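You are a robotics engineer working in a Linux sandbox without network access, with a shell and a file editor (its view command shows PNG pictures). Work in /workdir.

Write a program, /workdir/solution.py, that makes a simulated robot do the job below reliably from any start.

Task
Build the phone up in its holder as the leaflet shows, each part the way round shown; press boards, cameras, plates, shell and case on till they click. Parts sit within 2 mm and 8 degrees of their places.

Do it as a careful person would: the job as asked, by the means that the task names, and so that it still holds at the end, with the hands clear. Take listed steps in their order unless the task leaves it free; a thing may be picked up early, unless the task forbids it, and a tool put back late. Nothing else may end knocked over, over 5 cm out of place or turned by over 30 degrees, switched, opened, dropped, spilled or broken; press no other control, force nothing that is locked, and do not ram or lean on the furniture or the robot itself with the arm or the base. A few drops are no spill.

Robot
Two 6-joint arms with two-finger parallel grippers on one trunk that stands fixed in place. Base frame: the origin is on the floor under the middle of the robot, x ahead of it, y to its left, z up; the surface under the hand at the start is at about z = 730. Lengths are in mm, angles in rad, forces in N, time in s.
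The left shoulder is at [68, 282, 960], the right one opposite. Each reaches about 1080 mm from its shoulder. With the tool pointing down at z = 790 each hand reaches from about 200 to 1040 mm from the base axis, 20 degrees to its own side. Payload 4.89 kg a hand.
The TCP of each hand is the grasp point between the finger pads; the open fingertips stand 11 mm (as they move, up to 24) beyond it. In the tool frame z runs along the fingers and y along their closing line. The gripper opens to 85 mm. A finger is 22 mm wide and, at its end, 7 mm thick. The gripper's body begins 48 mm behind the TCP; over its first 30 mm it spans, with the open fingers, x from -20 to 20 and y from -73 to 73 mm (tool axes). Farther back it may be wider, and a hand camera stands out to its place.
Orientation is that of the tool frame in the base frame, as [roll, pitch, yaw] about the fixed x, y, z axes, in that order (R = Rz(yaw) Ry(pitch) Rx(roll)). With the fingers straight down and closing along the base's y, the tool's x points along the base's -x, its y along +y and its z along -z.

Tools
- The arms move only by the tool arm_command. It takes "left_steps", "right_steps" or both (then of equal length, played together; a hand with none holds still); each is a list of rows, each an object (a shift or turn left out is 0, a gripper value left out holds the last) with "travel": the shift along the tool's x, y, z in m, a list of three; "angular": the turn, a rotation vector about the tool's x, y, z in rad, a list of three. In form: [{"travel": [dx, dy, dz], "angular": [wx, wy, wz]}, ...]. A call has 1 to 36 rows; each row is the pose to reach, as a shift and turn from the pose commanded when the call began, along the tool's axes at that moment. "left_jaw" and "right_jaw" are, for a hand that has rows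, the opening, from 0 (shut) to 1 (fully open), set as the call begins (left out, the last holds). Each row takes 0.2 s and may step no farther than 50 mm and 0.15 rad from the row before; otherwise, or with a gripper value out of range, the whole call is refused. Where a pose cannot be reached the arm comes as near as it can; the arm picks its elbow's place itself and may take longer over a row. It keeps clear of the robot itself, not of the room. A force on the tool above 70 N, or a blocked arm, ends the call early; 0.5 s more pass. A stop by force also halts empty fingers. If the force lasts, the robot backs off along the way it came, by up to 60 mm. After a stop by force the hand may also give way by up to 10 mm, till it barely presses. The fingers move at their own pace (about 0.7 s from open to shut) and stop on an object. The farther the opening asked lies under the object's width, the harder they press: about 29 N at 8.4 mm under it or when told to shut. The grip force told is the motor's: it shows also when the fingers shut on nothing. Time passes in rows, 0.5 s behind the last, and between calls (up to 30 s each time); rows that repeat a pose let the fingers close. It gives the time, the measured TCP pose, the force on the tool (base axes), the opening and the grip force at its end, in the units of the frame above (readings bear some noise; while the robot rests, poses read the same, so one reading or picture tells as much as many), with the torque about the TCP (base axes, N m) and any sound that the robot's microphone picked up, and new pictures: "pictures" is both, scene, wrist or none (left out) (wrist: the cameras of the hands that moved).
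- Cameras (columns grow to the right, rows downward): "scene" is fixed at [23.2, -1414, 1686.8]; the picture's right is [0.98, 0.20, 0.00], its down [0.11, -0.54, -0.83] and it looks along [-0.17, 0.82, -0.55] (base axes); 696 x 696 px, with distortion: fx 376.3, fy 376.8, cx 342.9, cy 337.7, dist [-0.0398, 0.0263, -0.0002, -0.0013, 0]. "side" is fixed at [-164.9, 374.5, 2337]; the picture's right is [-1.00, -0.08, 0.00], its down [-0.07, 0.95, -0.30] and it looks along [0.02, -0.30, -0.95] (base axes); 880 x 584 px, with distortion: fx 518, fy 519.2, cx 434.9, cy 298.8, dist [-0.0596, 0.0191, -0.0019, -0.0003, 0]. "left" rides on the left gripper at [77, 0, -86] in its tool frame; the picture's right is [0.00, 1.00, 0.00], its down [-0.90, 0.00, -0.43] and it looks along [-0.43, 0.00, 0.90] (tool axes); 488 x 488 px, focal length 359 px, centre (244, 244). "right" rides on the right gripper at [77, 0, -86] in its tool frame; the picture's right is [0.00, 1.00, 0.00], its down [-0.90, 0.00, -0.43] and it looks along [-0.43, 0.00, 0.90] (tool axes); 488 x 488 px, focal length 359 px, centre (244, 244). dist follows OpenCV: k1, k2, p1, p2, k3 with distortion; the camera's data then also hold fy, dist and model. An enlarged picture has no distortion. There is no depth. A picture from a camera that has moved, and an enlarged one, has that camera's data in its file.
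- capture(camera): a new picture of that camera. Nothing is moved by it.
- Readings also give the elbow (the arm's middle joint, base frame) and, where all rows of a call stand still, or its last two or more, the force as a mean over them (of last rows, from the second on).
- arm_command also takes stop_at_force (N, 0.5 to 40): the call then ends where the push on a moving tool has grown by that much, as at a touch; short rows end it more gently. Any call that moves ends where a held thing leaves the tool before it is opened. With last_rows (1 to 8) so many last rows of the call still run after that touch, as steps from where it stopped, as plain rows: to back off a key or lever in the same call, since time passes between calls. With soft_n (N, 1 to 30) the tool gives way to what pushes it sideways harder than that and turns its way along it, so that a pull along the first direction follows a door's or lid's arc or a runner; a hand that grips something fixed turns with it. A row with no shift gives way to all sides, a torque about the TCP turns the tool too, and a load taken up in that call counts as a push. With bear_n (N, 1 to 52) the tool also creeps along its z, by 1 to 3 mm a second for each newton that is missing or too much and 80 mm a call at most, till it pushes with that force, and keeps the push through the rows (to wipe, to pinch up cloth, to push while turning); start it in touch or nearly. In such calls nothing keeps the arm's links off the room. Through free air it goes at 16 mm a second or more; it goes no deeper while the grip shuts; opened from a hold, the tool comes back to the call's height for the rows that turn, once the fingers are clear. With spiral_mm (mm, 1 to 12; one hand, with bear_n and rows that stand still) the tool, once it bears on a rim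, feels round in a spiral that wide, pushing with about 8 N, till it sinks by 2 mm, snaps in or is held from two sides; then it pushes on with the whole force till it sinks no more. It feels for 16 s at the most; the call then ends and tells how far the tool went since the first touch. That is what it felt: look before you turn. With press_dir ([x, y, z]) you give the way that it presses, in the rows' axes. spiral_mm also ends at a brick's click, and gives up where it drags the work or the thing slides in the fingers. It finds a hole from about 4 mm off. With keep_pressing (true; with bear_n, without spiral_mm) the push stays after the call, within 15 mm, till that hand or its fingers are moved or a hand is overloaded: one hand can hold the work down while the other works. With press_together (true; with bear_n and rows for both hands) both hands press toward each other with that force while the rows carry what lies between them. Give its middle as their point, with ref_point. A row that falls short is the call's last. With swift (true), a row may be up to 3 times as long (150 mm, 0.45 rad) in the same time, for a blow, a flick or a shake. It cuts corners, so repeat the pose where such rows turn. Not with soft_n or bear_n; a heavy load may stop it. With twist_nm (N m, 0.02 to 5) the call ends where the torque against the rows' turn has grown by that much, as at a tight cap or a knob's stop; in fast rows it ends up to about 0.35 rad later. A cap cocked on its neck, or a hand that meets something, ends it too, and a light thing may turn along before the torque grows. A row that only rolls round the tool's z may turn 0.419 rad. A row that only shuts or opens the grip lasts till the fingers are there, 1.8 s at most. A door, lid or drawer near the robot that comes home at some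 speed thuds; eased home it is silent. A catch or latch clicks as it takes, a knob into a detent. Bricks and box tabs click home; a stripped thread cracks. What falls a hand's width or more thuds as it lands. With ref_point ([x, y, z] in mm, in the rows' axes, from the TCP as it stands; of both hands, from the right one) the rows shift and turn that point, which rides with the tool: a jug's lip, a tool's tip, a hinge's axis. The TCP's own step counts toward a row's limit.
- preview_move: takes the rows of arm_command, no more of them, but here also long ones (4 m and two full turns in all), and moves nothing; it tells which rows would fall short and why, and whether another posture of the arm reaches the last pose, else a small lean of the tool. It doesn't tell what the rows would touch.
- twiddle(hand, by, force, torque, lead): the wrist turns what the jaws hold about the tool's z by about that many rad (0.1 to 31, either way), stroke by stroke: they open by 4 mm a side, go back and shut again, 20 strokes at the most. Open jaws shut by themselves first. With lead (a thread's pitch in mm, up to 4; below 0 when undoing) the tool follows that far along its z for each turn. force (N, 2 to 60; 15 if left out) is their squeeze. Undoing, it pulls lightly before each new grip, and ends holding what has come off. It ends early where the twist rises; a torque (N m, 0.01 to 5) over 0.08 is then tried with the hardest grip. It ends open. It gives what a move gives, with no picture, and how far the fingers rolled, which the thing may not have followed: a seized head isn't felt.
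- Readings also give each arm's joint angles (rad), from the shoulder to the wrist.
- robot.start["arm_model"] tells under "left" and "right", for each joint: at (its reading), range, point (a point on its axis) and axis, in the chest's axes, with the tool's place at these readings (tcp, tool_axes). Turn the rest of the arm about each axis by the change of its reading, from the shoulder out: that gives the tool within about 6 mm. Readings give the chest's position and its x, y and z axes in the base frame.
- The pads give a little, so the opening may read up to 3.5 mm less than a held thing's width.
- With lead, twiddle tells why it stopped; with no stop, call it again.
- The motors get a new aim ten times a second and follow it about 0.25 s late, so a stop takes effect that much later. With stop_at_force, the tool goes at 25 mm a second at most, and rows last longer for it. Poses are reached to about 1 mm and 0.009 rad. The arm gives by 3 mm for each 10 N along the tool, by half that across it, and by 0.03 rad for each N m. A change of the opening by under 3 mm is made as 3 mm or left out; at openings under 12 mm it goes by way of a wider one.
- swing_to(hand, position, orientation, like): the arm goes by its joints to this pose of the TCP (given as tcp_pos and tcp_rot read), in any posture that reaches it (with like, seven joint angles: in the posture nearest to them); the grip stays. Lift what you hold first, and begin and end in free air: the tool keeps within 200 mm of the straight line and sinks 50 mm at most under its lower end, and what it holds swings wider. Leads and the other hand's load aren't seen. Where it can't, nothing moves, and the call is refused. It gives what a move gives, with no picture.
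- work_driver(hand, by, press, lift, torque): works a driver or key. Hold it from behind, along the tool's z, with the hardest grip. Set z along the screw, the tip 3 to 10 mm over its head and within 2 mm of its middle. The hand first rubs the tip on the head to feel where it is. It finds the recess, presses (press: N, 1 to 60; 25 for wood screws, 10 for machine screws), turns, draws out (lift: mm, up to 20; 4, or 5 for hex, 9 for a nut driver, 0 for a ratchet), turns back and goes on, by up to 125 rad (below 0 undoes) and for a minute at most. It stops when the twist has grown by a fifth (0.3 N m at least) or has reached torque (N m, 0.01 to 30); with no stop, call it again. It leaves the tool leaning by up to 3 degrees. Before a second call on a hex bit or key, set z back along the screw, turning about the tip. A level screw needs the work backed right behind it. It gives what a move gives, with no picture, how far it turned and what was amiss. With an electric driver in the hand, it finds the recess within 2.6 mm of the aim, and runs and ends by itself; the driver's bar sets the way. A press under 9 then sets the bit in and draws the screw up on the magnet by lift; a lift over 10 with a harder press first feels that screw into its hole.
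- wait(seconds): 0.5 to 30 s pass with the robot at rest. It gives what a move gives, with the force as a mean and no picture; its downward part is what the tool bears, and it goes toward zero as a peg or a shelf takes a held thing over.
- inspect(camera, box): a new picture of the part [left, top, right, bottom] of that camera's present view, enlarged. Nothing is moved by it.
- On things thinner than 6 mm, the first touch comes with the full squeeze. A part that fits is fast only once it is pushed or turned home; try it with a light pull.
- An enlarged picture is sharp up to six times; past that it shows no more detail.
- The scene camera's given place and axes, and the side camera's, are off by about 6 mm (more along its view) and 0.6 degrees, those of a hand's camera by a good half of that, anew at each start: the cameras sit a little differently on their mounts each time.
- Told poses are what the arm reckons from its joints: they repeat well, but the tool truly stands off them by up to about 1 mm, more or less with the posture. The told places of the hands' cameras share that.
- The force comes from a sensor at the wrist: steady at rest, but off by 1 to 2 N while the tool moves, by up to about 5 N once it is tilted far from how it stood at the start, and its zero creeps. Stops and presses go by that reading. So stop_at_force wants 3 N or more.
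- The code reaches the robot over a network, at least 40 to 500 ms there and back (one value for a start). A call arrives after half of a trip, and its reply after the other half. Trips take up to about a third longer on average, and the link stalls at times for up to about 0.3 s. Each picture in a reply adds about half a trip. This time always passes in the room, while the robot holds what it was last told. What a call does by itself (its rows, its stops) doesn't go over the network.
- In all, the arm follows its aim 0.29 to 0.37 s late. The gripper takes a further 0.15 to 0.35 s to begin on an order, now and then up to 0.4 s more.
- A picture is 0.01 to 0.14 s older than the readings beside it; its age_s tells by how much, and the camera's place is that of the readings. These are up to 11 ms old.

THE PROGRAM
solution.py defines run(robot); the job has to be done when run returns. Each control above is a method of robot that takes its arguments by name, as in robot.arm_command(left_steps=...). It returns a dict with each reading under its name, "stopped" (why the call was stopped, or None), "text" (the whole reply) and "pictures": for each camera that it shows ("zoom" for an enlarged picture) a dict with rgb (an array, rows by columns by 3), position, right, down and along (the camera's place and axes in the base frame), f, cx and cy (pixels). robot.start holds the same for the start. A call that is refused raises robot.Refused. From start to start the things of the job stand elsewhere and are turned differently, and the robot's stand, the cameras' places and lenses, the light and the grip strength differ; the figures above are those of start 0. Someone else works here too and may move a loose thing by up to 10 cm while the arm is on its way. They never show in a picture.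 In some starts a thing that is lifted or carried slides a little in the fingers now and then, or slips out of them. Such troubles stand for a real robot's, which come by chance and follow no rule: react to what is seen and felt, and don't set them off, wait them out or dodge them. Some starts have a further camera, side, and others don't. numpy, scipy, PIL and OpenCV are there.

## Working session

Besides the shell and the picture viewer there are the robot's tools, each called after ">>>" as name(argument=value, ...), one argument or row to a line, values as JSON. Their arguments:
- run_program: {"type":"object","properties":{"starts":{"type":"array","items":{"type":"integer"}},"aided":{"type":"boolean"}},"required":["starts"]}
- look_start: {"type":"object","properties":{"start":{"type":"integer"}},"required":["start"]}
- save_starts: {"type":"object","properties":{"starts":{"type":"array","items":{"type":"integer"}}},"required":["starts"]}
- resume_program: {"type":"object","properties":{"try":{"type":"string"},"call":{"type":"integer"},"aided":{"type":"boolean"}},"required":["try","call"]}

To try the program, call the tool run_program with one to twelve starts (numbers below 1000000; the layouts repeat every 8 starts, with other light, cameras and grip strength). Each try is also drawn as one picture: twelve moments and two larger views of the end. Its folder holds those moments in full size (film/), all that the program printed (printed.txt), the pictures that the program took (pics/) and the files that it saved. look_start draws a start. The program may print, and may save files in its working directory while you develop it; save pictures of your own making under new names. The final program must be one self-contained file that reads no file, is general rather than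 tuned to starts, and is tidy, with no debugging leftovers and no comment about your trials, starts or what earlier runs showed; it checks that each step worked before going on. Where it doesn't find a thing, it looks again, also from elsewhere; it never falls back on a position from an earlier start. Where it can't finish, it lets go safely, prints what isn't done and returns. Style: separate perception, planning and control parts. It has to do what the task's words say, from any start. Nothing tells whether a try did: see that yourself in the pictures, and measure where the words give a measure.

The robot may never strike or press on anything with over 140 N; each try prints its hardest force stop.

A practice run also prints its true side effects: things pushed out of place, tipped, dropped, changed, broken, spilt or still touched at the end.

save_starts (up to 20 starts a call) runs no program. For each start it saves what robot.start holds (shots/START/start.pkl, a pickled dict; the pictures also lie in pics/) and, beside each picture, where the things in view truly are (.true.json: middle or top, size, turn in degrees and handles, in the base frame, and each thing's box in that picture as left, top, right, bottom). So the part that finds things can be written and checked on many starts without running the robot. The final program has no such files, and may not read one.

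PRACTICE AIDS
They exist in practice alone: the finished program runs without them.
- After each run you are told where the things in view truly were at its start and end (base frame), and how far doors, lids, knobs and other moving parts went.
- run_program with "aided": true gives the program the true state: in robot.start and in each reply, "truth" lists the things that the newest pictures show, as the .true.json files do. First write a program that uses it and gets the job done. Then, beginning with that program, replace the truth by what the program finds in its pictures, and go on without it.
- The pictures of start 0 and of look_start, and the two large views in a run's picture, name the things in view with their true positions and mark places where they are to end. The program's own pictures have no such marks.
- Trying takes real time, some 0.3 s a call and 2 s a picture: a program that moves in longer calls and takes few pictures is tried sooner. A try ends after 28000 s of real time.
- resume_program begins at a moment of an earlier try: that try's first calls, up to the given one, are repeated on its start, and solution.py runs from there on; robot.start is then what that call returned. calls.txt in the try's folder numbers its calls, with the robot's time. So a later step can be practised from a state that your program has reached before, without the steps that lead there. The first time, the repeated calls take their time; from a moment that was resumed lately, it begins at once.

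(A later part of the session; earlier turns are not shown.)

```bash
cd /workdir; cat dev/src/25_finding.py dev/src/30_planning.py
```

```text
TUMBLED = [turn(EX, np.pi), turn(EX, np.pi / 2), turn(EY, np.pi / 2)]


def scan(shape, view, z, rests, headings, cell_mm, count):
    """The best matches anywhere in a picture from above: scores and poses, with the middle at height z."""
    middle = view.ground(view.centre, z)
    step = max(1, round(cell_mm * view.scale(middle)))
    reach = len(view.rgb) // (2 * step)
    guesses = [centred(shape, turn(EZ, a) @ rest, middle) for rest in rests for a in headings]
    maps = np.array([match_map(shape, view.unhidden(), T, reach, step) for T in guesses])
    grid = np.stack(np.meshgrid(*[np.arange(-reach, reach + 1)] * 2), -1).reshape(-1, 2) * step + view.centre
    best, found = maps.max(0) * pick_pixels(view.clear, grid).reshape(maps.shape[1:]), []
    for _ in range(count):
        v, u = np.unravel_index(best.argmax(), best.shape)
        point = view.ground(view.centre + (np.array([u, v]) - reach) * step, z)
        found.append((best[v, u], centred(shape, guesses[maps[:, v, u].argmax()], point)))
        cv2.circle(best, (int(u), int(v)), int(max(shape.radius, 8) / cell_mm), -9, -1)
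    return found


def stiffness(T, frame, shifts, turns):
    """A prior at T that allows these deviations (mm and rad) along the axes of frame."""
    R = np.kron(np.eye(2), frame[:3, :3].T @ T[:3, :3])
    return T, R.T @ np.diag(1 / np.square(np.r_[shifts, turns])) @ R


def find_flat(name, view, z, headings, cell_mm):
    """A large level thing at about height z, from one picture from above."""
    shape = SHAPES[name]
    score, T = scan(shape, view, z + shape.middle[2], [np.eye(4)], headings, cell_mm, 1)[0]
    prior = stiffness(T, np.eye(4), (50, 50, 0.1), (1e-3, 1e-3, 1))
    return score, levelled(refine(shape, [view], T, (12, 8, 5, 3), prior).pose)


def glimpse(shape, view, T):
    """A part's pose from one distant picture, which tells little of its height."""
    reaches = (4, 3, 2) if shape.radius < 30 else (9, 6, 4, 2)
    sighting = refine(shape, [view], T, reaches, stiffness(T, np.eye(4), (20, 20, 3), (0.15, 0.15, 1)))
    shown = view.clear[shape.paint(view, sighting.pose) > 0]
    return sighting._replace(edges=sighting.edges * shown.sum() / max(shown.size, 1))


def search(part, view, z):
    """Where the part may lie in a picture from above, the likeliest first."""
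    shape, sightings = SHAPES[part.name], []
    cell = np.clip(shape.radius / 14, 1.1, 3.5)
    headings = np.arange(0, 2 * np.pi / part.ways - 0.01, rad(15 if shape.radius < 30 else 7.5))
    spots = scan(shape, view, z + shape.middle[2], [np.eye(4)], headings, cell, 6)
    if part.tumbles:
        spots += scan(shape, view, z + shape.middle[2], TUMBLED, headings, cell, 3)
    for _, T in spots:
        guesses = leanings(shape, T, rad([-5, 0, 5]), rad([24 if shape.radius < 30 else 8]))
        sightings += [max((glimpse(shape, view, G) for _, G in best_matches(shape, view, guesses, 3 * cell, cell / 2)[:3]),
                          key=Sighting.merit)]
    return sorted(sightings, key=Sighting.merit, reverse=True)


def sort_out(parts, view, z, known):
    """Poses for as many of the parts as a picture from above shows; known holds where they were last seen."""
    found = {}

    def claim(part, sighting):
        shape = SHAPES[part.name]
        free = pick_pixels(view.clear, view.project(apply(sighting.pose, [shape.middle])))[0]
        if part not in found and free and sighting.score() > 0.85:
            found[part] = sighting.pose
            view.hide(apply(sighting.pose, shape.corners))

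    parts = sorted(parts, key=lambda part: -SHAPES[part.name].radius)
    for part in parts:
        if part in known:
            sighting = glimpse(SHAPES[part.name], view, known[part])
            if sighting.markings > 0.3:
                claim(part, sighting)
    for part in parts:
        if part not in found and not part.tumbles:
            claim(part, search(part, view, z)[0])
    rivals = [(part, sighting) for part in parts if part not in found and part.tumbles for sighting in search(part, view, z)]
    for rival in sorted(rivals, key=lambda rival: -rival[1].merit()):
        claim(*rival)
    return found


def measure(part, views, T):
    """The part's pose from close views, however it leans or lies."""
    shape = SHAPES[part.name]
    middle = apply(T, shape.middle)
    rests = [levelled(T)]
    if part.tumbles:
        rests += [levelled(T) @ turn(axis, k * np.pi / 2) for axis, k in ((EX, 1), (EX, 2), (EX, 3), (EY, 1), (EY, 3))]
    fits = []
    for rest in (centred(shape, rest, middle) for rest in rests):
        free = stereo_fit(shape, views, [T] * (not fits) + leanings(shape, rest, [0], rad([14, 27])), keep=2 if fits else 5)
        flat = centred(shape, levelled(free.pose), apply(free.pose, shape.middle))
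        level = refine(shape, views, flat, (8, 5, 3, 2), stiffness(flat, np.eye(4), (9, 9, 9), (1e-4, 1e-4, 1)))
        fits.append(level if level.score() > free.score() - 0.06 else free)
    return max(fits, key=Sighting.merit)


def find_fingers(view, tips, opening):
    """How far the fingertips stand beside the tip frame, along its x and y, from a picture of them."""
    shape = Shape([mark(side * (opening / 2 + offset), 20, width, 40, 0, colour) for side in (1, -1)
                   for offset, width, colour in ((0.82, 1.65, DARK), (4.22, 5.15, GREY))])
    front = pose((PAD_HALF_WIDTH, 0, 0), np.c_[-EY, -EZ, EX])
    fits = []
    for x in np.arange(-2, 2.1, 0.8):
        for y in np.arange(-2, 2.1, 0.8):
            T = tips @ shift(x, y) @ front
            fits.append(refine(shape, [view], T, (7, 4, 2), stiffness(T, tips, (2, 2, 0.01), (0.01, 0.01, 0.01))))
    best = max(fits, key=lambda fit: fit.edges)
    return (inv(tips) @ best.pose @ inv(front))[:2, 3] if best.edges > 0.5 else np.zeros(2)


def follow(part, view, T, tool):
    """The pose of a part that lies at about T, from the picture taken just before gripping it."""
    shape = SHAPES[part.name]
    near = best_matches(shape, view, [T], 5, 0.4)[0][1]
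    prior = stiffness(T, tool, (5, 5, 0.15), (0.02, 0.02, 0.1))
    return refine(shape, [view], near, (10, 6, 4, 3), prior)


def in_hand(part, view, T, tool):
    """The pose of a held part that was last known at T; it may have slid or swivelled between the pads."""
    shape = SHAPES[part.name]
    firm = stiffness(T, tool, (1, 1, 0.3), (0.02, 0.03, 0.02))
    still = refine(shape, [view], T, (14, 9, 6, 4, 3), firm)
    middle = apply(T, shape.middle)
    guesses = [centred(shape, turn(tool[:3, 1], a) @ T, middle + d * tool[:3, 2])
               for a in rad([0, -7, 7, -15, 15, -25, 25]) for d in (-2, 0, 2, 5)]
    loose = [refine(shape, [view], G, (10, 6, 4, 3), stiffness(G, tool, (5, 5, 2), (0.05, 0.2, 0.03)))
             for _, G in best_matches(shape, view, guesses, 8, np.clip(shape.radius / 40, 0.3, 1))[:3]]
    slid = max(loose, key=Sighting.score)
    return slid if slid.edges > still.edges + 0.12 else still


# ======================================================================================
# Planning
# ======================================================================================
# A solid is a box, held as the 4 x 4 matrix that maps the cube from -1 to 1 onto it.
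# The tip frame has the tool's axes and its origin midway between the ends of the fingers.

BITE = 2.5              # how far the pads should reach below a part's upper edge
MAX_YAW, MAX_TILT = rad(125), rad(52)
CUBE = box_corners((-1, -1, -1), (1, 1, 1))

Grasp = namedtuple('Grasp', 'tips width slack way')
Grasp.__doc__ = "The tip frame in the part's frame, the width gripped, the play of each open finger, the way out."
Plan = namedtuple('Plan', 'cost grasp goal')


def finger_length(opening):
    """How far the fingertips stand beyond the TCP: they swing on links of 57 mm."""
    return 24.1 - 57 + np.sqrt(57 ** 2 - ((opening - 11) / 2) ** 2)


def upright(yaw=0.0, pitch=0.0):
    """The tool pointing down, leant forwards and then turned about the vertical, in degrees."""
    return turn(EZ, rad(yaw)) @ turn(EY, rad(pitch) + np.pi)


def viewpoint(point, orientation, distance, camera):
    """The tool pose of that orientation at which its camera looks at the point from that distance."""
    turned = orientation @ camera
    return placed(turned, point - distance * turned[:3, 2]) @ inv(camera)


def solid(x0, x1, y0, y1, z0, z1):
    return pose(((x0 + x1) / 2, (y0 + y1) / 2, (z0 + z1) / 2), np.diag([x1 - x0, y1 - y0, z1 - z0]) / 2)


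def part_solids(part):
    shape = SHAPES[part.name]
    return np.array([solid(p.x - p.sx / 2, p.x + p.sx / 2, p.y - p.sy / 2, p.y + p.sy / 2, p.z0, p.z1 + 0.7 * (p.corner * 2 == p.sx))
                     for p in shape.prisms if p.z1 > p.z0])


def hand_solids(width, slack=0.0):
    """The fingers, swept from that width to their open place, then palm, camera and wrist; in the tip frame."""
    inner, outer = width / 2, width / 2 + slack + PAD_THICKNESS
    fingers = [solid(-half, half, *sorted((s * inner, s * (outer + back))), -72, -start)
               for s in (1, -1) for half, back, start in ((PAD_HALF_WIDTH, 0, 0), (8, 7, 6))]
    palm = 65 + 0.12 * width
    return np.array(fingers + [solid(-22, 22, -palm, palm, -110, -50), solid(55, 100, -25, 25, -150, -100),
                               solid(-48, 48, -48, 48, -330, -100)])


def grown(solids, sideways, upwards):
    """The solids made larger by a margin to the sides and above."""
    solids = np.array(solids)
    edges = solids[:, :3, :3]
    lengths = norm(edges, axis=1, keepdims=True)
    edges *= 1 + np.where(np.abs(edges[:, 2:]) > 0.7 * lengths, upwards, sideways) / lengths
    return solids


def corners_of(solids):
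    return np.vstack([apply(S, CUBE) for S in solids])


def headroom(moving, fixed, way=EZ, offsets=((0, 0, 0),)):
    """For each offset of the moving solids: how far they must go along way to be clear of the fixed ones for good."""
    a, b = (s.reshape(-1, 3, 4) for s in np.broadcast_arrays(moving[:, None, :3], fixed[None, :, :3]))
    ea, eb = (unit(s[..., :3].swapaxes(1, 2)) for s in (a, b))
    axes = np.concatenate([ea, eb, np.cross(ea[:, :, None], eb[:, None]).reshape(-1, 9, 3)], 1)
    axes = unit(np.where(norm(axes, axis=2, keepdims=True) < 1e-3, way, axes))
    axes *= np.where(axes @ way < 0, -1, 1)[..., None]
    reach = (np.abs(axes @ a[..., :3]).sum(2) + np.abs(axes @ b[..., :3]).sum(2))[..., None]
    gap, moves = axes @ (a - b)[..., 3:], axes @ np.transpose(offsets)
    rate = np.maximum(axes @ way, 1e-6)[..., None]
    enter, leave = ((-reach - gap - moves) / rate).max(1), ((reach - gap - moves) / rate).min(1)
    return np.where(enter < leave, leave, -np.inf).max(0)


def near(solids, point, distance):
    """Those of the solids that come within that distance of the point."""
    inside = np.clip(np.einsum('kij,j->ki', inv(solids), np.r_[point, 1]), -1, 1)
    return solids[norm(np.einsum('kij,kj->ki', solids, inside)[:, :3] - point, axis=1) < distance]


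def up_axis(T):
    """The axis of the thing's own frame that points most nearly upwards."""
    k = np.argmax(np.abs(T[2, :3]))
    return np.eye(3)[k] * np.sign(T[2, k])


def best_way_round(part, T, frame):
    """Of the poses that look the same as T, the one that is turned least from frame."""
    alike = [T @ turn(EZ, 2 * np.pi * k / part.ways) for k in range(part.ways)]
    return min(alike, key=lambda other: angle_between(other, frame))


def posture_cost(tool, bench):
    """How awkward the tool's orientation is; infinite where it shouldn't be used."""
    own = inv(bench) @ tool
    lean, yaw = np.arccos(np.clip(-own[2, 2], -1, 1)), abs(np.arctan2(-own[0, 1], own[1, 1]))
    return 1.5 * lean + 1.5 * lean ** 2 + 0.2 * yaw if lean < MAX_TILT and yaw < MAX_YAW else np.inf


def grasp_families(part, T):
    """For each closing direction and pitch: the tips' orientation and places (part's frame), the width, the costs."""
    body = part_solids(part)[0]
    half, up = np.diag(body)[:3], up_axis(T)
    for closing in np.vstack([np.eye(3), -np.eye(3)]):
        width = 2 * half @ np.abs(closing)
        if closing @ up or not 4 < width < WIDEST - 10:
            continue
        along = np.cross(up, closing)
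        length, top = 2 * half @ np.abs(along), body[:3, 3] + up * half
        span = min(length / 2 + 7, 14)
        offsets, depths = (g.reshape(-1, 1) for g in np.meshgrid(np.arange(-span, span + 0.1, 0.7), np.arange(-6, 5, 0.35)))
        places = top + offsets * along - depths * up
        spots = np.linspace(-0.5, 0.5, 41) * min(length, 60)
        for pitch in rad([0, -12, 12, -25, 25, -40, 40, -50, 50]):
            R = pose(rotation=np.c_[along, closing, -up]) @ turn(EY, pitch)
            edge = (top + spots[:, None] * along - places[:, None]) @ R[:3, :3]
            inside = np.minimum(2 * (PAD_HALF_WIDTH - np.abs(edge[..., 0])), -edge[..., 2])
            bite = np.clip(inside / BITE, 0, 1)
            covered = bite.mean(1) * min(length, 60)
            hold = np.minimum(covered / min(length, 12), bite.max(1))
            off_centre = np.abs(bite @ spots) / np.maximum(bite.sum(1), 1e-6)
            cost = 9 * (1 - hold) ** 1.5 + 0.1 * off_centre + 0.02 * np.abs(offsets[:, 0]) + 0.1 * np.abs(inside.max(1) - BITE - 0.5)
            good = (hold > 0.2) & (inside.max(1) < 9)
            yield R, places[good], width, cost[good]


def plan_handling(part, T, goals, bench, obstacles, guide):
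    """The best grasp of the part at T that can also set it down at one of the goals, or None.

    Up to the height guide above a goal, its walls lead a part that is let go.
    """
    plans = []
    here = near(obstacles, T[:3, 3], 130)
    for R, places, width, cost in grasp_families(part, T):
        if not len(places) or not np.isfinite(posture_cost(T @ R, bench)):
            continue
        closing = T[:3, :3] @ R[:3, 1]
        way = unit(EZ - closing[2] * closing)
        cost = cost + posture_cost(T @ R, bench)
        slack, crowding = np.zeros(len(places)), np.full(len(places), np.inf)
        for play, margin, penalty in ((1.2, 0.4, 3.0), (1.7, 0.8, 1.2), (2.5, 1.3, 0.0)):
            hand = T @ R @ hand_solids(width, play)
            free = headroom(hand, grown(here, margin, 0.15 + margin / 4), way, places @ T[:3, :3].T) <= 0
            slack[free], crowding[free] = play, penalty
        usable = np.isfinite(crowding)
        places, slack, cost = places[usable], slack[usable], (cost + crowding)[usable]
        for goal, extra in goals if usable.any() else ():
            if not np.isfinite(posture_cost(goal @ R, bench)):
                continue
            drop = release_height(goal @ R, width, obstacles, places @ goal[:3, :3].T)
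            total = cost + 0.5 * drop + 1.5 * np.maximum(drop - guide, 0) + posture_cost(goal @ R, bench) + extra
            total[drop > guide + (3 if guide else 0.6)] = np.inf
            k = total.argmin()
            plans.append(Plan(total[k], Grasp(placed(R, places[k]), width, slack[k], way), goal))
    return min((plan for plan in plans if np.isfinite(plan.cost)), key=lambda plan: plan.cost, default=None)


def release_height(tips, width, obstacles, offsets=((0, 0, 0),), margin=0.8):
    """How far above that pose the fingers must stay so that they can open."""
    there = grown(near(obstacles, tips[:3, 3], 130), margin, 0.35)
    return np.maximum(headroom(tips @ hand_solids(width, 1.8), there, EZ, offsets), 0)


class Bench:
    """What one arm knows of the bench, in the terms of its own readings."""

    def __init__(self, side, chassis, fitted):
        self.side, self.chassis, self.fitted = side, chassis, fitted
        self.tray = None
        self.loose = {}

    def height(self, level):
        return self.chassis[2, 3] + level

    def seat(self, part):
        return self.chassis @ shift(*part.seat)

    def stand(self, part):
        return self.tray @ shift(*part.stand, PEDESTAL - TRAY)

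    def pedestal(self, part):
        x, y = SHAPES[part.name].size[:2] * PEDESTAL_SHARE / 2
        return self.stand(part) @ solid(-x, x, -y, y, MAT - PEDESTAL, 0)

    def supports(self):
        """The table, the holder with the chassis, the tray and its pedestals."""
        x, y = SHAPES['tray'].size[:2] / 2
        fixed = [self.chassis @ solid(-500, 500, -600, 600, MAT - 30, MAT), self.tray @ solid(-x, x, -y, y, MAT - TRAY - 5, 0)]
        fixed += [self.chassis @ solid(*block[:4], MAT, block[4]) for block in CHASSIS_BLOCKS]
        return np.array(fixed + [self.pedestal(part) for part in PARTS if part.side == self.side])

    def neighbours(self, but):
        """The loose parts, with room for what a distant picture leaves open."""
        return [S for part, T in self.loose.items() if part != but for S in grown(T @ part_solids(part), 1, 3)]

    def obstacles(self, but):
        """All that the hand must keep off, the unknown things behind and beside the work area included."""
        beyond = [shift(110, 0, MAT) @ turn(EY, rad(27)) @ solid(0, 300, -600, 600, 0, 400),
                  solid(-250, 200, 340, 600, MAT, 115), solid(-250, 200, -600, -340, MAT, 115)]
        fitted = [S for part in self.fitted if part != but for S in self.seat(part) @ part_solids(part)]
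        return np.array([*self.supports(), *(self.chassis @ np.array(beyond)), *fitted, *self.neighbours(but)])

    def rested(self, part, T):
        """A measured pose, levelled if it is nearly level and set on what bears it if it nearly is."""
        shape = SHAPES[part.name]
        if angle_between(T, levelled(T)) < rad(4):
            T = centred(shape, levelled(T), apply(T, shape.middle))
            levels = (MAT, TRAY, PEDESTAL)
        else:
            levels = (MAT, TRAY)
        lowest = corners_of(T @ part_solids(part))[:, 2].min()
        bearing = [self.height(level) - lowest for level in levels]
        gap = min(bearing, key=abs)
        return shift(z=gap) @ T if abs(gap) < 1.4 else T

    def stands(self, part, lie, turning):
        """Poses on free pedestals where the part can wait, lying so, each with a cost.

        For turning it over, the fingers must be able to reach down beside the pedestal.
        """
        shape, options = SHAPES[part.name], []
        for owner in (other for other in PARTS if other.side == self.side):
            for quarter in range(4):
                T = turn(EZ, quarter * np.pi / 2) @ lie
                size, room = np.abs(T[:3, :3]) @ shape.size, SHAPES[owner.name].size[:2] * PEDESTAL_SHARE
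                T = centred(shape, self.stand(owner) @ T, apply(self.stand(owner), (0, 0, size[2] / 2)))
                others = np.array(self.neighbours(part) or [self.chassis @ solid(-1, 1, -1, 1, -1, 1)])
                if np.any(room < 0.3 * size[:2]) or headroom(grown(T @ part_solids(part), 4, 0), others)[0] > 0:
                    continue
                if turning and size[1] > room[1] + 2 and size[1] >= size[0] - 1:
                    options.append((T, owner.stand[0] / 30))
                elif not turning and np.all(room < size[:2] - 1):
                    options.append((T, 0.5 * (owner != part) + 4 * (quarter % (4 // part.ways) > 0) + owner.stand[0] / 300))
        return sorted(options, key=lambda option: option[1])[:6]

    def delivery(self, part):
        """Where the fingers bring the part: its seat, or for the SIM carrier the mouth of its slot."""
        return self.seat(part) @ shift(x=-SLOT_ENTRY * (part is SIM))

    def is_at(self, T, goal, sideways, proud, angle):
        off = (inv(goal) @ T)[:3, 3]
        return norm(off[:2]) < sideways and -1 < off[2] < proud and angle_between(T, goal) < rad(angle)

    def plan(self, part, T):
        """The next handling of the part: to its seat if a grasp allows that, else to a pedestal in a better lie."""
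        obstacles = self.obstacles(part)

        def onward(start):
            return plan_handling(part, start, [(self.delivery(part), 0)], self.chassis, obstacles, part.guide)

        def aside(goals):
            fresh = [(goal, cost) for goal, cost in goals if not self.is_at(T, goal, 3, 2, 10)]
            plan = plan_handling(part, T, fresh, self.chassis, obstacles, 0)
            return plan if plan and plan.cost < 12 else None

        direct, stands = onward(T), self.stands(part, np.eye(4), False)[:4]
        later = [(goal, cost, onward(goal)) for goal, cost in stands]
        least = min((plan.cost for _, _, plan in later if plan), default=np.inf)
        if direct and direct.cost < least + 1.2:
            return direct
        plan = aside([(goal, cost + plan.cost - least) for goal, cost, plan in later if plan])
        if plan or direct:
            return plan if plan and not (direct and direct.cost < least + 0.4 * plan.cost) else direct
        up, same = up_axis(T), pose(rotation=np.round((turn(EZ, -heading_of(levelled(T))) @ levelled(T))[:3, :3]))
        plan = aside(self.stands(part, turn(EX, np.pi / 2), True)) if up[2] < 0 else None
        return plan or aside(self.stands(part, same, up[2] < 1))
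```

```bash
cd /workdir; cat dev/src/40_control.py dev/src/50_job.py
```

```text
# ======================================================================================
# Control
# ======================================================================================

class Trouble(Exception):
    """A step did not go as planned."""


def glide(start, end, step, angle=0.13):
    """Poses on the straight way from start to end, the end included."""
    x = untwist(inv(start) @ end)
    count = int(max(1, np.ceil(norm(x[:3]) / step - 1e-6), np.ceil(norm(x[3:]) / angle)))
    return [start @ twist(x * k / count) for k in range(1, count + 1)]


def nearest_on_path(poses, T):
    """The pose on the path through these poses that lies nearest to T."""
    dense = poses[:1] + [P for A, B in zip(poses, poses[1:]) for P in glide(A, B, 0.1, 0.002)]
    return min(dense, key=lambda P: norm(P[:3, 3] - T[:3, 3]) + 20 * angle_between(P, T))


class Arm:
    """One arm with its gripper and camera."""

    def __init__(self, robot, side):
        self.robot, self.side = robot, side
        self.mount = np.eye(4)          # how the camera sits off its nominal pose
        self.stretch = np.zeros(3)      # how the fingertips sit off theirs, as that camera sees it
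        self.load = np.zeros((0, 3))    # corners of what the hand holds, in the tool's frame
        self.clicks = 0
        self.read(robot.start)
        self.aim = self.tcp
        picture = robot.start['pictures'][side]
        self.camera = inv(self.tcp) @ told_pose(picture)
        self.focal, self.pixels = picture['f'], len(picture['rgb'])

    def read(self, reply):
        rotation = Rotation.from_euler('xyz', reply[self.side + '_tcp_rot']).as_matrix()
        self.tcp = pose(reply[self.side + '_tcp_pos'], rotation)
        self.force = np.array(reply[self.side + '_contact_force'], float)
        self.opening = float(reply[self.side + '_opening'])
        self.stopped = reply['stopped']
        self.clicks += sum(line.startswith('heard') and ('snap' in line or 'click' in line)
                           for line in reply['text'].splitlines())

    def tips(self, opening):
        """The tip frame in the tool's frame."""
        return shift(*(self.stretch + finger_length(opening) * EZ))

    def play(self, poses, jaw=None, **options):
        """Runs through the poses; tells whether that went without a stop."""
        for first in range(0, len(poses), 36):
            batch = poses[first:first + 36]
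            rows = [untwist(inv(self.aim) @ T) for T in batch]
            options[self.side + '_steps'] = [dict(travel=(x[:3] / 1000).tolist(), angular=x[3:].tolist()) for x in rows]
            if jaw is not None:
                options[self.side + '_jaw'] = float(np.clip(jaw / WIDEST, 0, 1))
            self.read(self.robot.arm_command(**options))
            if self.stopped:
                on_path = "row's line" in self.stopped
                self.aim = nearest_on_path([self.aim] + batch, self.tcp) if on_path else self.tcp
                return False
            self.aim = batch[-1]
        return True

    def go(self, *targets, step=40.0, rest=1, **options):
        poses = [self.aim]
        for target in targets:
            poses += glide(poses[-1], target, step)
        return self.play(poses[1:] + poses[-1:] * rest, **options)

    def set_jaw(self, opening):
        self.go(self.aim, jaw=opening, rest=4)

    def above(self, T, height):
        """T, raised if need be so that fingers and load are above that height."""
        ends = apply(self.tips(11), box_corners((-PAD_HALF_WIDTH, -12 - self.opening / 2, 0), (PAD_HALF_WIDTH, 12 + self.opening / 2, 0)))
        return shift(z=max(0.0, height - apply(T, np.vstack([ends, self.load]))[:, 2].min())) @ T

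    def travel(self, target, height, jaw=None):
        """Goes up to that height, across and down to the target."""
        step, angle = (20, 0.09) if len(self.load) else (45, 0.14)
        poses = [self.aim]
        start, end = self.above(self.aim, height), self.above(target, height)
        if start[2, 3] > self.aim[2, 3] + 0.5:
            poses += glide(self.aim, start, step / 2) + [start]
            if jaw is not None:
                self.play(poses[1:])
                poses = [self.aim]
        poses += [self.above(T, height) for T in glide(start, end, step, angle)]
        if end[2, 3] > target[2, 3] + 0.5:
            poses += [end] + glide(end, target, step / 3)
        if self.play(poses[1:] + [target] * 2, jaw) and 2 < norm(self.tcp[:3, 3] - target[:3, 3]) < 20:
            self.go(target)
            self.aim = self.tcp
            self.go(target, step=5, rest=2)
        if self.stopped or norm(self.tcp[:3, 3] - target[:3, 3]) > 4:
            raise Trouble(f'the {self.side} arm did not get where it was sent ({self.stopped})')

    def trim(self, way=EZ):
        """Takes a step down in free air and corrects the aim by what the tool then reads sideways.

        The arm ignores changes of under a millimetre, so the correction comes with the next step.
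        """
        self.go(shift(*(-2.2 * way)) @ self.aim, rest=2)
        miss = self.tcp[:3, 3] - self.aim[:3, 3]
        turned = twist(np.r_[0, 0, 0, 0.8 * untwist(inv(self.aim) @ self.tcp)[3:]])
        self.aim = shift(*(0.6 * (miss - (miss @ way) * way))) @ self.aim @ turned

    def lower(self, target, way=EZ, force=4):
        """Goes down along way to the target, or till it touches; gives the distance left."""
        last = shift(*(2.2 * way)) @ target
        if (self.aim[:3, 3] - last[:3, 3]) @ way < 1 or self.go(last, step=2.2, rest=0, stop_at_force=force):
            self.go(target, step=3.3, rest=2)
        return (self.tcp[:3, 3] - target[:3, 3]) @ way

    def feel(self, target, force=3):
        """Creeps towards the target till it touches; tells whether it did."""
        return not self.go(target, step=1.0, rest=1, stop_at_force=force)

    def push(self, direction, force):
        """Pushes on what the tool touches with that force and draws back a little; gives how far it got."""
        start = self.aim
        self.go(shift(*(direction * force / 2)) @ start, step=1.2, rest=2, stop_at_force=force)
        reached = self.tcp
        self.go(shift(*(-2.5 * direction)) @ start, step=4)
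        return reached

    def look(self, point=None, radius=None):
        """A picture; enlarged to a ball of that radius about the point, if these are given."""
        half = u = v = self.pixels // 2
        if point is not None:
            q = apply(inv(self.tcp @ self.camera @ self.mount), point)
            half = int(np.clip(self.focal * radius / q[2], self.pixels / 12 + 1, half))
            u, v = np.clip(q[:2] / q[2] * self.focal + u, half, self.pixels - half).astype(int).tolist()
        reply = self.robot.inspect(camera=self.side, box=[u - half, v - half, u + half, v + half])
        if self.side + '_tcp_pos' in reply:
            self.read(reply)
        view = View(reply['pictures']['zoom'], self.tcp @ self.camera, self.mount)
        if self.opening > WIDEST - 3:
            for finger in (self.tcp @ self.tips(self.opening) @ hand_solids(self.opening - 2))[:4]:
                view.hide(apply(finger, CUBE))
        return view


# ======================================================================================
# The job
# ======================================================================================

TABLE_HEIGHT = 730.0
CLICK_FORCES = (22, 31, 40)
HANDLINGS = 9


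class Worker:
    """One arm's share of the job."""

    def __init__(self, robot, side, fitted):
        self.arm, self.fitted = Arm(robot, side), fitted
        self.sign = 1 if side == 'left' else -1
        self.parts = [part for part in PARTS if part.side == side]
        self.home = placed(upright(), (470, 290 * self.sign, TABLE_HEIGHT + 250))
        self.bench = None

    # ---- Getting about and looking ----

    def travel(self, target, jaw=None):
        self.arm.travel(target, self.bench.height(SAFE) if self.bench else TABLE_HEIGHT + 100, jaw)

    def park(self):
        self.travel(self.home, WIDEST)

    def view(self, point, yaw, pitch, distance, radius=None):
        """A picture of the point with the open hand turned and leant so, in degrees."""
        frame = pose(rotation=self.bench.chassis[:3, :3]) if self.bench else np.eye(4)
        self.travel(viewpoint(point, frame @ upright(yaw, pitch), distance, self.arm.camera), WIDEST)
        return self.arm.look(point, radius) if radius else self.arm.look()

    def close_views(self, part, T):
        shape = SHAPES[part.name]
        middle = apply(T, shape.middle)
        return [self.view(middle, 0, pitch, 200 + shape.radius / 2, shape.radius + 11) for pitch in (27, -10)]

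    # ---- Learning the bench ----

    def get_bearings(self):
        """Finds the chassis and the tray, and by the empty chassis calibrates the camera and the fingers."""
        arm = self.arm
        for x, y in ((560, 0), (560, 200), (560, -200), (400, 0)):
            view = self.view(np.array([x, y, TABLE_HEIGHT]), 0, 25, 380)
            score, chassis = find_flat('chassis from afar', view, TABLE_HEIGHT - MAT, rad(np.arange(0, 360, 8)), 3)
            if score < 1:
                continue
            self.bench = Bench(arm.side, chassis, self.fitted)
            middle = apply(chassis, (0, 0, FLOOR))
            views = [self.view(middle, yaw * self.sign, pitch, 200, 72) for yaw, pitch in ((0, 25), (0, -10), (60, 0), (-90, 0))]
            mount, chassis, quality = calibrate(views, chassis)
            if quality > 0.75:
                break
            self.bench = None
        else:
            raise Trouble('no empty chassis is to be seen')
        arm.mount, self.bench.chassis = mount, chassis
        floor = chassis @ shift(0, -10, FLOOR) @ upright() @ inv(arm.tips(0))
        self.travel(shift(z=8) @ floor, 0)
        if not arm.feel(shift(z=-6) @ floor):
            raise Trouble('the floor of the chassis is not where it was seen')
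        arm.go(shift(z=-1.2) @ arm.aim)
        arm.stretch[2] += arm.tcp[2, 3] - floor[2, 3]
        self.travel(shift(z=8) @ floor, 16)
        tips = arm.tcp @ arm.tips(arm.opening)
        arm.stretch[:2] += find_fingers(arm.look(apply(tips, (PAD_HALF_WIDTH, 0, -5)), 18), tips, arm.opening)
        view = self.view(apply(chassis, (-40, 190 * self.sign, TRAY)), 0, 25, 420)
        score, self.bench.tray = find_flat('tray', view, self.bench.height(TRAY), heading(chassis) + rad(np.arange(-30, 31, 3)), 4)
        if score < 1:
            raise Trouble(f'the {arm.side} tray is not to be seen')

    def survey(self):
        """Looks over the tray and notes where its parts lie now."""
        bench = self.bench
        view = self.view(bench.tray[:3, 3], 0, 25, 400, 142)
        waiting = [part for part in self.parts if part not in self.fitted]
        elsewhere = {part: T for part, T in bench.loose.items() if not pick_pixels(view.clear, view.project([T[:3, 3]]))[0]}
        waiting = [part for part in waiting if part not in elsewhere]
        bench.loose = {**elsewhere, **sort_out(waiting, view, bench.height(TRAY + 4), bench.loose)}

    def examine(self, part, T):
        """The part's pose from close by, if it lies at about T."""
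        for _ in range(2):
            sighting = measure(part, self.close_views(part, T), T)
            moved = norm(apply(sighting.pose, SHAPES[part.name].middle) - apply(T, SHAPES[part.name].middle))
            if sighting.score() < 0.8:
                return None
            T = sighting.pose
            if moved < 9:
                break
        return best_way_round(part, self.bench.rested(part, T), self.bench.chassis)

    def guesses(self, part):
        """Poses at which the part may lie: where it was last, then what pictures from round about suggest."""
        bench = self.bench
        last = bench.loose.pop(part, None)
        if last is not None:
            yield last
        centre = (bench.stand(part) if last is None else last)[:3, 3]
        spots = [apply(bench.chassis, (x, y * self.sign, TRAY + 4)) for x in (-170, 0) for y in (-130, 20, 170, 320)]
        spots = [np.r_[centre[:2], bench.height(TRAY + 4)], apply(bench.chassis, (0, 0, FLOOR + 4))] + spots
        for spot in sorted(spots, key=lambda spot: norm(spot[:2] - centre[:2])):
            view = self.view(spot, 0, 25, 340, 115)
            for other, T in [*bench.loose.items(), *((other, bench.seat(other)) for other in self.fitted)]:
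                if spot[2] < bench.height(0) or other in bench.loose:
                    view.hide(apply(T, SHAPES[other.name].corners))
            yield from (sighting.pose for sighting in search(part, view, spot[2])[:2] if sighting.score() > 0.85)

    def locate(self, part):
        for guess in self.guesses(part):
            T = self.examine(part, guess)
            if T is not None:
                self.bench.loose[part] = T
                return T
        raise Trouble(f'the {part.name} is not to be found')

    # ---- Handling a part ----

    def pick(self, part, T, grasp):
        """Grips the part and lifts it a little; gives its pose in the tool's frame."""
        arm, shape = self.arm, SHAPES[part.name]
        tool = grasp.tips @ inv(arm.tips(grasp.width))
        rise = shape.size.max() * np.sin(tilt(inv(levelled(T)) @ T)) / 2 + 14
        self.travel(shift(*(rise * grasp.way)) @ T @ tool, grasp.width + 2 * grasp.slack)
        arm.trim(grasp.way)
        sighting = follow(part, arm.look(apply(T, shape.middle), shape.radius + 5), T, arm.tcp)
        if sighting.score() < 0.7 or norm(sighting.pose[:3, 3] - T[:3, 3]) > 2.5:
            raise Trouble(f'the {part.name} no longer lies where it was')
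        T = shift(*(sighting.pose[:2, 3] - T[:2, 3])) @ T
        if arm.lower(T @ tool, grasp.way) > 1.5:
            raise Trouble(f'the fingers met something beside the {part.name}')
        arm.set_jaw(grasp.width - 6)
        if not -4 < arm.opening - grasp.width < 1.5:
            raise Trouble(f'the fingers did not close on the {part.name}')
        held = inv(arm.tcp) @ T
        held[1, 3] += arm.stretch[1] - apply(held, part_solids(part)[0][:3, 3])[1]
        held = self.check_hold(part, held, grasp.width)
        arm.go(shift(z=6) @ arm.aim, step=2, rest=0)
        return held

    def check_hold(self, part, held, width):
        """The part's pose in the tool's frame as the camera sees it now."""
        arm, shape = self.arm, SHAPES[part.name]
        if arm.opening < width - 4:
            raise Trouble(f'the {part.name} slipped out of the fingers')
        view = arm.look(apply(arm.tcp @ held, shape.middle), shape.radius + 5)
        sighting = in_hand(part, view, arm.tcp @ held, arm.tcp)
        if sighting.score() < 0.6:
            raise Trouble(f'the {part.name} is not seen in the fingers')
        held = inv(arm.tcp) @ sighting.pose
        arm.load = apply(held, shape.corners)
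        return held

    def set_down(self, part, held, width, goal):
        """Carries the part to the goal and lets it go there."""
        arm, bench = self.arm, self.bench
        self.travel(shift(z=bench.height(SAFE - 8) - goal[2, 3]) @ goal @ inv(held))
        held = self.check_hold(part, held, width)
        drop = release_height(goal @ inv(held) @ arm.tips(width), width, bench.obstacles(part), margin=0.4)[0]
        target = shift(z=drop) @ goal @ inv(held)
        arm.go(shift(z=max(bench.height(14.5) - goal[2, 3] - drop, 7) if goal[2, 3] > bench.height(0) else 7) @ target, step=5)
        arm.trim()
        left = arm.lower(target)
        print('  drop %.1f left %.1f' % (drop, left), arm.force, untwist(inv(goal) @ arm.tcp @ held)[:3])
        self.check_hold(part, held, width)
        self.let_go(width)

    def feed_slot(self, part, held, width, goal):
        """Carries the SIM carrier to its slot, feeds it in as far as the fingers allow and lets it go."""
        arm, bench = self.arm, self.bench
        inwards = bench.chassis[:3, 0]
        before = goal @ shift(x=SLOT_ENTRY - SHAPES[part.name].size[0] - 5)
        self.travel(shift(z=12) @ before @ inv(held))
        held = self.check_hold(part, held, width)
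        arm.go(shift(z=6) @ before @ inv(held), step=3)
        arm.trim()
        arm.lower(before @ inv(held))
        held = self.check_hold(part, held, width)
        for y, z in ((0, 0), (0, 0.4), (0, -0.4), (0, 0.8), (0, -0.8), (0.6, 0), (-0.6, 0), (0, 1.2), (0, -1.2)):
            aside = shift(*(bench.chassis[:3, :3] @ (0, y, z)))
            arm.go(aside @ before @ shift(x=-1) @ inv(held), aside @ before @ shift(x=2.5) @ inv(held), step=3.6, rest=2)
            print('  try', y, z, untwist(inv(goal) @ arm.tcp @ held))
            arm.go(aside @ goal @ inv(held), step=1.5, stop_at_force=4)
            print('    got', untwist(inv(goal) @ arm.tcp @ held), arm.force)
            if (goal[:3, 3] - (arm.tcp @ held)[:3, 3]) @ inwards < 3:
                self.check_hold(part, held, width)
                return self.let_go(width)
        raise Trouble(f'the {part.name} does not go into its slot')

    def let_go(self, width):
        arm = self.arm
        arm.set_jaw(width + 3.6)
        arm.load = arm.load[:0]
        arm.go(shift(z=8) @ arm.aim, step=2.7, rest=0)

    def move(self, part, T):
        """Takes the part one step nearer to its place."""
        bench = self.bench
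        plan = bench.plan(part, T)
        if plan is None:
            raise Trouble(f'there is no way to grip the {part.name}')
        slot = part is SIM and np.allclose(plan.goal, bench.delivery(part))
        try:
            held = self.pick(part, T, plan.grasp)
            (self.feed_slot if slot else self.set_down)(part, held, plan.grasp.width, plan.goal)
            bench.loose[part] = plan.goal
        except Trouble:
            if len(self.arm.load):
                bench.loose[part] = placed(T, np.r_[self.arm.tcp[:2, 3], T[2, 3]])
            self.let_go(plan.grasp.width)
            raise

    def press(self, part, heard):
        """Presses the part into its seat with the shut fingers; tells whether it sits home."""
        arm = self.arm
        x, y, pitch = part.thumb
        spot = self.bench.seat(part) @ shift(x, y, part.height)
        target = spot @ upright(0, pitch) @ shift(x=-PAD_HALF_WIDTH * np.sign(pitch)) @ inv(arm.tips(0))
        self.travel(shift(z=8) @ target, 0)
        arm.trim()
        arm.feel(shift(z=-3) @ target)
        print('  touch %.2f' % (arm.tcp[2, 3] - target[2, 3]), arm.clicks - heard)
        for force in CLICK_FORCES if part.clicks else (6,):
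            proud = arm.push(-EZ, force)[2, 3] - target[2, 3]
            print('  press %d %.2f' % (force, proud), arm.clicks - heard)
            if arm.clicks > heard or not part.clicks:
                break
            arm.feel(shift(z=-3) @ target)
        self.examine(part, self.bench.seat(part))
        return arm.clicks > heard or not part.clicks

    def push_in(self, part):
        """Pushes the SIM carrier home with the side of the shut fingers; tells whether it is flush."""
        arm, chassis = self.arm, self.bench.chassis
        flush = chassis @ shift(WALL - PAD_HALF_WIDTH, part.seat[1], 0.5) @ upright() @ inv(arm.tips(0))
        inwards = chassis[:3, 0]
        self.travel(shift(*(-(SLOT_ENTRY + 6) * inwards)) @ flush, 0)
        arm.go(shift(*(3 * inwards)) @ flush, step=2, stop_at_force=8)
        left = (flush[:3, 3] - arm.tcp[:3, 3]) @ inwards
        print('  pushed', left, arm.force)
        arm.go(shift(*(-6 * inwards)) @ arm.aim, step=3)
        self.view(self.bench.seat(part)[:3, 3] - 11 * inwards, 0, -30, 200, 24)
        return left < 1

    def fit(self, part):
        """Brings the part to its place and makes it fast."""
        bench, heard = self.bench, self.arm.clicks
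        self.survey()
        for _ in range(HANDLINGS):
            T = self.locate(part)
            try:
                if not bench.is_at(T, bench.delivery(part), 1.6 + 3 * (part is SIM), 3.2, 7):
                    self.move(part, T)
                elif self.push_in(part) if part is SIM else self.press(part, heard):
                    del bench.loose[part]
                    self.fitted.append(part)
                    return
            except Trouble as trouble:
                print(f'Trying again: {trouble}.')
        raise Trouble(f'the {part.name} could not be fitted')


def assemble(workers, fitted):
    for side in ('right', 'left'):
        if workers[side].bench is None:
            workers[side].get_bearings()
            if side == 'right':
                workers[side].park()
    busy = workers['left']
    for part in PARTS[len(fitted):]:
        if workers[part.side] is not busy:
            busy.park()
            busy = workers[part.side]
        busy.fit(part)
    busy.park()


def run(robot):
    fitted = []
    workers = {side: Worker(robot, side, fitted) for side in ('left', 'right')}
    assemble(workers, fitted)
```

```bash
cd /workdir/dev; cat build.py hooks.py sub.py log.sh show.py lib.py; ls; ls ../runs
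```

```text
"""build.py [hooks.py] [x.py ...] [@run:call]"""
import sys,glob,os,pickle,base64
d=os.path.dirname(os.path.abspath(__file__))
src=''.join(open(f).read() for f in sorted(glob.glob(d+'/src/[0-9]*.py')))
src=src.rstrip('\n')+'\n'
for f in sys.argv[1:]:
    if f.startswith('@'):
        r,c=f[1:].split(':'); st=pickle.load(open(f'{d}/../runs/{r}/dev.pkl','rb'))['states'][int(c)]
        src+='\nSTATE = pickle.loads(base64.b64decode(%r))\n'%base64.b64encode(pickle.dumps(st))
    elif '=' in f: src+='\n'+f+'\n'
    else: src+='\n\n'+open(f).read()
open(d+'/../solution.py','w').write(src)
# ---------------- dev hooks ----------------
import pickle, base64, time, traceback, builtins
np.set_printoptions(precision=2, suppress=True, linewidth=170)
STATE = None
SKIP = ()
class Spy:
    def __init__(s, robot, n=0): s._r, s.n, s.start, s.Refused, s.truth, s.log = robot, n, robot.start, robot.Refused, {}, []
    def __getattr__(s, k):
        f = getattr(s._r, k)
        def g(**a):
            r = f(**a); s.n += 1
            for t in r.get('truth') or []: s.truth[t['name']] = t
            for l in r.get('text', '').splitlines():
                if l.startswith('heard'): print('  #%d' % s.n, l[:150])
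            if r.get('stopped') and 'changed by as much' not in r['stopped']: print('  #%d' % s.n, r['stopped'][:170])
            if k == 'inspect' and s.n < 4: print(list(r))
            return r
        return g
SPY = None; WORKERS = None; REC = []
def rel(T, part):
    b = WORKERS[part.side].bench; x = untwist(inv(b.chassis) @ T); return '%s %s' % (x[:3].round(1), np.degrees(x[3:]).round(1))
def off(A, B):
    x = untwist(inv(A) @ B); return '%s %s' % (x[:3], np.degrees(x[3:]).round(1))
def wrap(owner, name, after):
    f = owner[name] if isinstance(owner, dict) else getattr(owner, name)
    def g(*a, **k):
        r = f(*a, **k); after(r, *a, **k); return r
    owner.__setitem__(name, g) if isinstance(owner, dict) else setattr(owner, name, g)
def _look(v, arm, *a): v.call = SPY.n; LOOKED[SPY.n] = (v.pose, arm.tcp)
LOOKED = {}
wrap(Arm, 'look', _look)
def rec(kind, part, views, T, r, tool=None):
    REC.append(dict(kind=kind, part=part.name, calls=[v.call for v in views], poses=[v.pose for v in views], clear=[np.packbits(v.clear) for v in views] if any(v.clear[8:-8,8:-8].min()==0 for v in views) else None, T=T, out=r.pose, tool=tool, score=(r.edges, r.colour), chassis=WORKERS[part.side].bench.chassis))
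def _m(r, part, views, T):
    rec('measure', part, views, T, r); b = WORKERS[part.side].bench
    print(' #%d measure %.2f/%.2f' % (SPY.n, r.edges, r.colour), 'seat ' + off(b.seat(part), best_way_round(part, r.pose, b.chassis)) if norm(r.pose[:2, 3] - b.seat(part)[:2, 3]) < 15 else rel(r.pose, part))
wrap(globals(), 'measure', _m)
def _f(kind):
    def g(r, part, view, T, tool): rec(kind, part, [view], T, r, tool); print(' #%d %s %.2f/%.2f' % (SPY.n, kind, r.edges, r.colour), off(T, r.pose), 'open %.1f' % WORKERS[part.side].arm.opening)
    return g
wrap(globals(), 'follow', _f('follow')); wrap(globals(), 'in_hand', _f('in_hand'))
def _p(p, b, part, T):
    if p is None: return print(' no plan')
    g = p.grasp; e = lambda M: '%.0f/%.0f' % (np.degrees(np.arctan2(-M[0, 1], M[1, 1])), np.degrees(np.arccos(min(1, -M[2, 2]))))
    print(' plan %.1f w %.1f slack %.1f at %s pick %s -> %s %s' % (p.cost, g.width, g.slack, g.tips[:3, 3].round(1), e(T @ g.tips), (inv(b.chassis) @ p.goal)[:3, 3].round(), e(p.goal @ g.tips)))
wrap(Bench, 'plan', _p)
def _b(r, w): print('bearings', w.arm.side, w.bench.chassis[:3, 3], 'stretch', w.arm.stretch, 'tray', off(w.bench.chassis, w.bench.tray))
wrap(Worker, 'get_bearings', _b)
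def _s(r, w):
    miss = [p.name for p in w.parts if p not in w.fitted and p not in w.bench.loose]
    if miss: print(' #%d survey misses' % SPY.n, miss)
wrap(Worker, 'survey', _s)
def state():
    return dict(n=SPY.n, fitted=[p.name for p in WORKERS['left'].fitted], **{k: dict(camera=w.arm.camera, mount=w.arm.mount, stretch=w.arm.stretch, aim=w.arm.aim, chassis=w.bench.chassis, tray=w.bench.tray, loose={p.name: T for p, T in w.bench.loose.items()}) for k, w in WORKERS.items() if w.bench})
STATES = {}
_fit = Worker.fit
def fit(w, part):
    STATES[SPY.n] = state(); print('== %s (call %d, cpu %.0f)' % (part.name, SPY.n, time.process_time()))
    if part.name in SKIP: return w.fitted.append(part)
    return _fit(w, part)
Worker.fit = fit
_assemble = assemble
def assemble(workers, fitted):
    global WORKERS
    WORKERS = workers
    if STATE:
        PN = {p.name: p for p in PARTS}; fitted += [PN[n] for n in STATE['fitted']]
        for k, w in workers.items():
            d = STATE[k]; w.arm.camera, w.arm.mount, w.arm.stretch, w.arm.aim = d['camera'], d['mount'], d['stretch'], d['aim']
            w.bench = Bench(k, d['chassis'], fitted); w.bench.tray = d['tray']; w.bench.loose = {PN[n]: T for n, T in d['loose'].items()}
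    return (globals().get('experiment') or _assemble)(workers, fitted)
_run = run
def run(robot):
    global SPY
    SPY = Spy(robot, STATE['n'] if STATE else 0)
    try: _run(SPY)
    except Exception: print(traceback.format_exc()[-900:])
    finally:
        if WORKERS and all(w.bench for w in WORKERS.values()): STATES[SPY.n] = state()
        pickle.dump(dict(rec=REC, states=STATES, looked=LOOKED), open('dev.pkl', 'wb')); print('end call', SPY.n, 'cpu %.0f' % time.process_time()); print('.' * 2600)
def sub(f,a,b):
    f='/workdir/dev/src/'+f if not f.endswith('hooks.py') else '/workdir/dev/hooks.py'
    s=open(f).read(); assert s.count(a)==1,(f,s.count(a),a); open(f,'w').write(s.replace(a,b))
def cut(f,a,b,new):
    f='/workdir/dev/src/'+f
    s=open(f).read(); i=s.index(a); j=s.index(b,i) if b else len(s); open(f,'w').write(s[:i]+new+s[j:])
M,P,F,PL,C,J='10_models.py','20_perception.py','25_finding.py','30_planning.py','40_control.py','50_job.py'
#!/bin/bash
# log.sh run from-part lines
awk -v p="$2" '$0 ~ "^== "p {on=1} on' /workdir/runs/$1/printed.txt | grep -v '^\.\.\.' | head -${3:-30} | cut -c1-150 | sed 's/  */ /g'
"""show.py run call [call...]: overlays of the records at these calls"""
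from lib import *
r=sys.argv[1]; want=[int(c) for c in sys.argv[2:]]; ims=[]
for e in recs(r):
    for k,c in enumerate(e['calls']):
        if e['calls'][-1] in want:
            v=rview(r,e,k); ims.append(label(overlay(v,[(SHAPES[e['part']],e['out'])]),'%d %s'%(c,e['kind'])))
n=len(ims); sheet(ims,4 if n>6 else min(n,3),'a',400 if n>6 else 520)
import glob, os, pickle, time, sys
_d=os.path.dirname(os.path.abspath(__file__))
for _f in sorted(glob.glob(_d+'/src/[0-9]*.py')): exec(compile(open(_f).read(),_f,'exec'))
np.set_printoptions(precision=2,suppress=True,linewidth=170)
def ld(s,n,m=np.eye(4),run='005'):
    pic=pickle.load(open(f'{_d}/../runs/{run}_start{s}/{n}.pkl','rb'))['pic']; return View(pic,told_pose(pic),m)
def overlay(view,items,gain=True,rot=True):
    a=view.rgb.astype(float)
    if gain: a=np.clip(a/np.percentile(a,99.7),0,1)**0.75*255
    a=np.ascontiguousarray(a.astype(np.uint8)); a[view.clear==0]//=2
    for sh,T in items:
        for p in view.project(apply(T,sh.outline(view,T)[0])): cv2.circle(a,tuple(np.round(p*16).astype(int)),14,(0,255,0),-1,cv2.LINE_AA,4)
    return a[::-1,::-1].copy() if rot else a
def sheet(ims,cols,out,size=None):
    if size: ims=[cv2.resize(i,(size,size),interpolation=cv2.INTER_AREA) for i in ims]
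    ims=ims+[ims[0]*0]*(-len(ims)%cols)
    cv2.imwrite(f'{_d}/../pics/{out}.png',np.vstack([np.hstack(ims[i:i+cols]) for i in range(0,len(ims),cols)])[...,::-1])
TN={'battery':'lithium battery','SIM carrier':'sim carrier'}
RIGHT=('battery','SIM carrier','rear shell','bumper case')
NAMES=[n for n in LOOKS if 'chassis' not in n and 'tray' not in n]
PN={p.name:p for p in PARTS}
def tviews(s,n,cal,ks=(0,1,2)): return [ld(s,TN.get(n,n).replace(' ','_')+str(k),cal[s,'r' if n in RIGHT else 'l'][0]) for k in ks]
def truth(s,n): return pickle.load(open(f'{_d}/../runs/005_start{s}/truth.pkl','rb'))[TN.get(n,n)]
import json
from PIL import Image
def rundir(r): return f'{_d}/../runs/{r}'
def recs(r): return pickle.load(open(rundir(r)+'/dev.pkl','rb'))['rec']
def rview(r,e,k=0):
    f=picfile(r,e['calls'][k])
    j=json.load(open(f[:-4]+'.json')); j['rgb']=np.array(Image.open(f).convert('RGB')); v=View(j,e['poses'][k],np.eye(4))
    if e['clear']: v.clear=np.unpackbits(e['clear'][k])[:v.clear.size].reshape(v.clear.shape)
    return v
def label(im,t):
    im=np.ascontiguousarray(im); cv2.putText(im,t,(4,18),0,.6,(255,255,0),2); return im
def picfile(r,n):
    calls=[int(l.split()[0]) for l in open(rundir(r)+'/calls.txt') if 'inspect' in l or 'capture' in l]
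    files=sorted((f for f in glob.glob(rundir(r)+'/pics/*.png') if not os.path.basename(f).startswith('000')),key=lambda f:int(os.path.basename(f).split('_')[0]))
    return files[calls.index(n)-(len(calls)-len(files))]
def rectify(v,F,a,b,s=20,grid=1):
    """the plane z=0 of frame F, x range a (to the right), y range b (upwards)"""
    X,Y=np.meshgrid(np.arange(a[0],a[1],1/s),np.arange(b[1],b[0],-1/s)); px=v.project(apply(F,np.dstack([X,Y,0*X]))).astype(np.float32)
    im=cv2.remap(v.rgb,px[...,0],px[...,1],cv2.INTER_CUBIC).astype(float); im=np.ascontiguousarray((np.clip(im/np.percentile(im,99.5),0,1)**.7*255).astype(np.uint8))
    for x in range(int(np.ceil(a[0])),int(a[1]),grid):
        u=int((x-a[0])*s); cv2.line(im,(u,0),(u,14 if x%5==0 else 6),(255,0,0),1)
        if x%5==0: cv2.putText(im,str(x),(u-8,28),0,.45,(255,0,0),1)
    for y in range(int(np.ceil(b[0])),int(b[1]),grid):
        u=int((b[1]-y)*s); cv2.line(im,(0,u),(14 if y%5==0 else 6,u),(255,0,0),1)
        if y%5==0: cv2.putText(im,str(y),(16,u+4),0,.45,(255,0,0),1)
    return im
b0.py
b1.py
b2.py
ba.pkl
base.py
build.py
cal.pkl
e1.py
e2.py
e3.py
e4.py
fits.pkl
hooks.py
lib.py
log.sh
mont.py
pm.py
show.py
src
sub.py
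t_cal.py
t_dims.py
t_fit.py
t_meas.py
t_mot.py
t_plan.py
t_search.py
t_tray.py
t_v.py
vis.py
x1.py
x2.py
x3.py
002_start0
003_start0
004_start3
005_start10
005_start11
005_start12
005_start13
005_start14
005_start15
005_start8
005_start9
006_start3
007_start3
008_start3
009_start2
010_start0
010_start1
010_start2
010_start3
010_start4
010_start5
010_start6
010_start7
```

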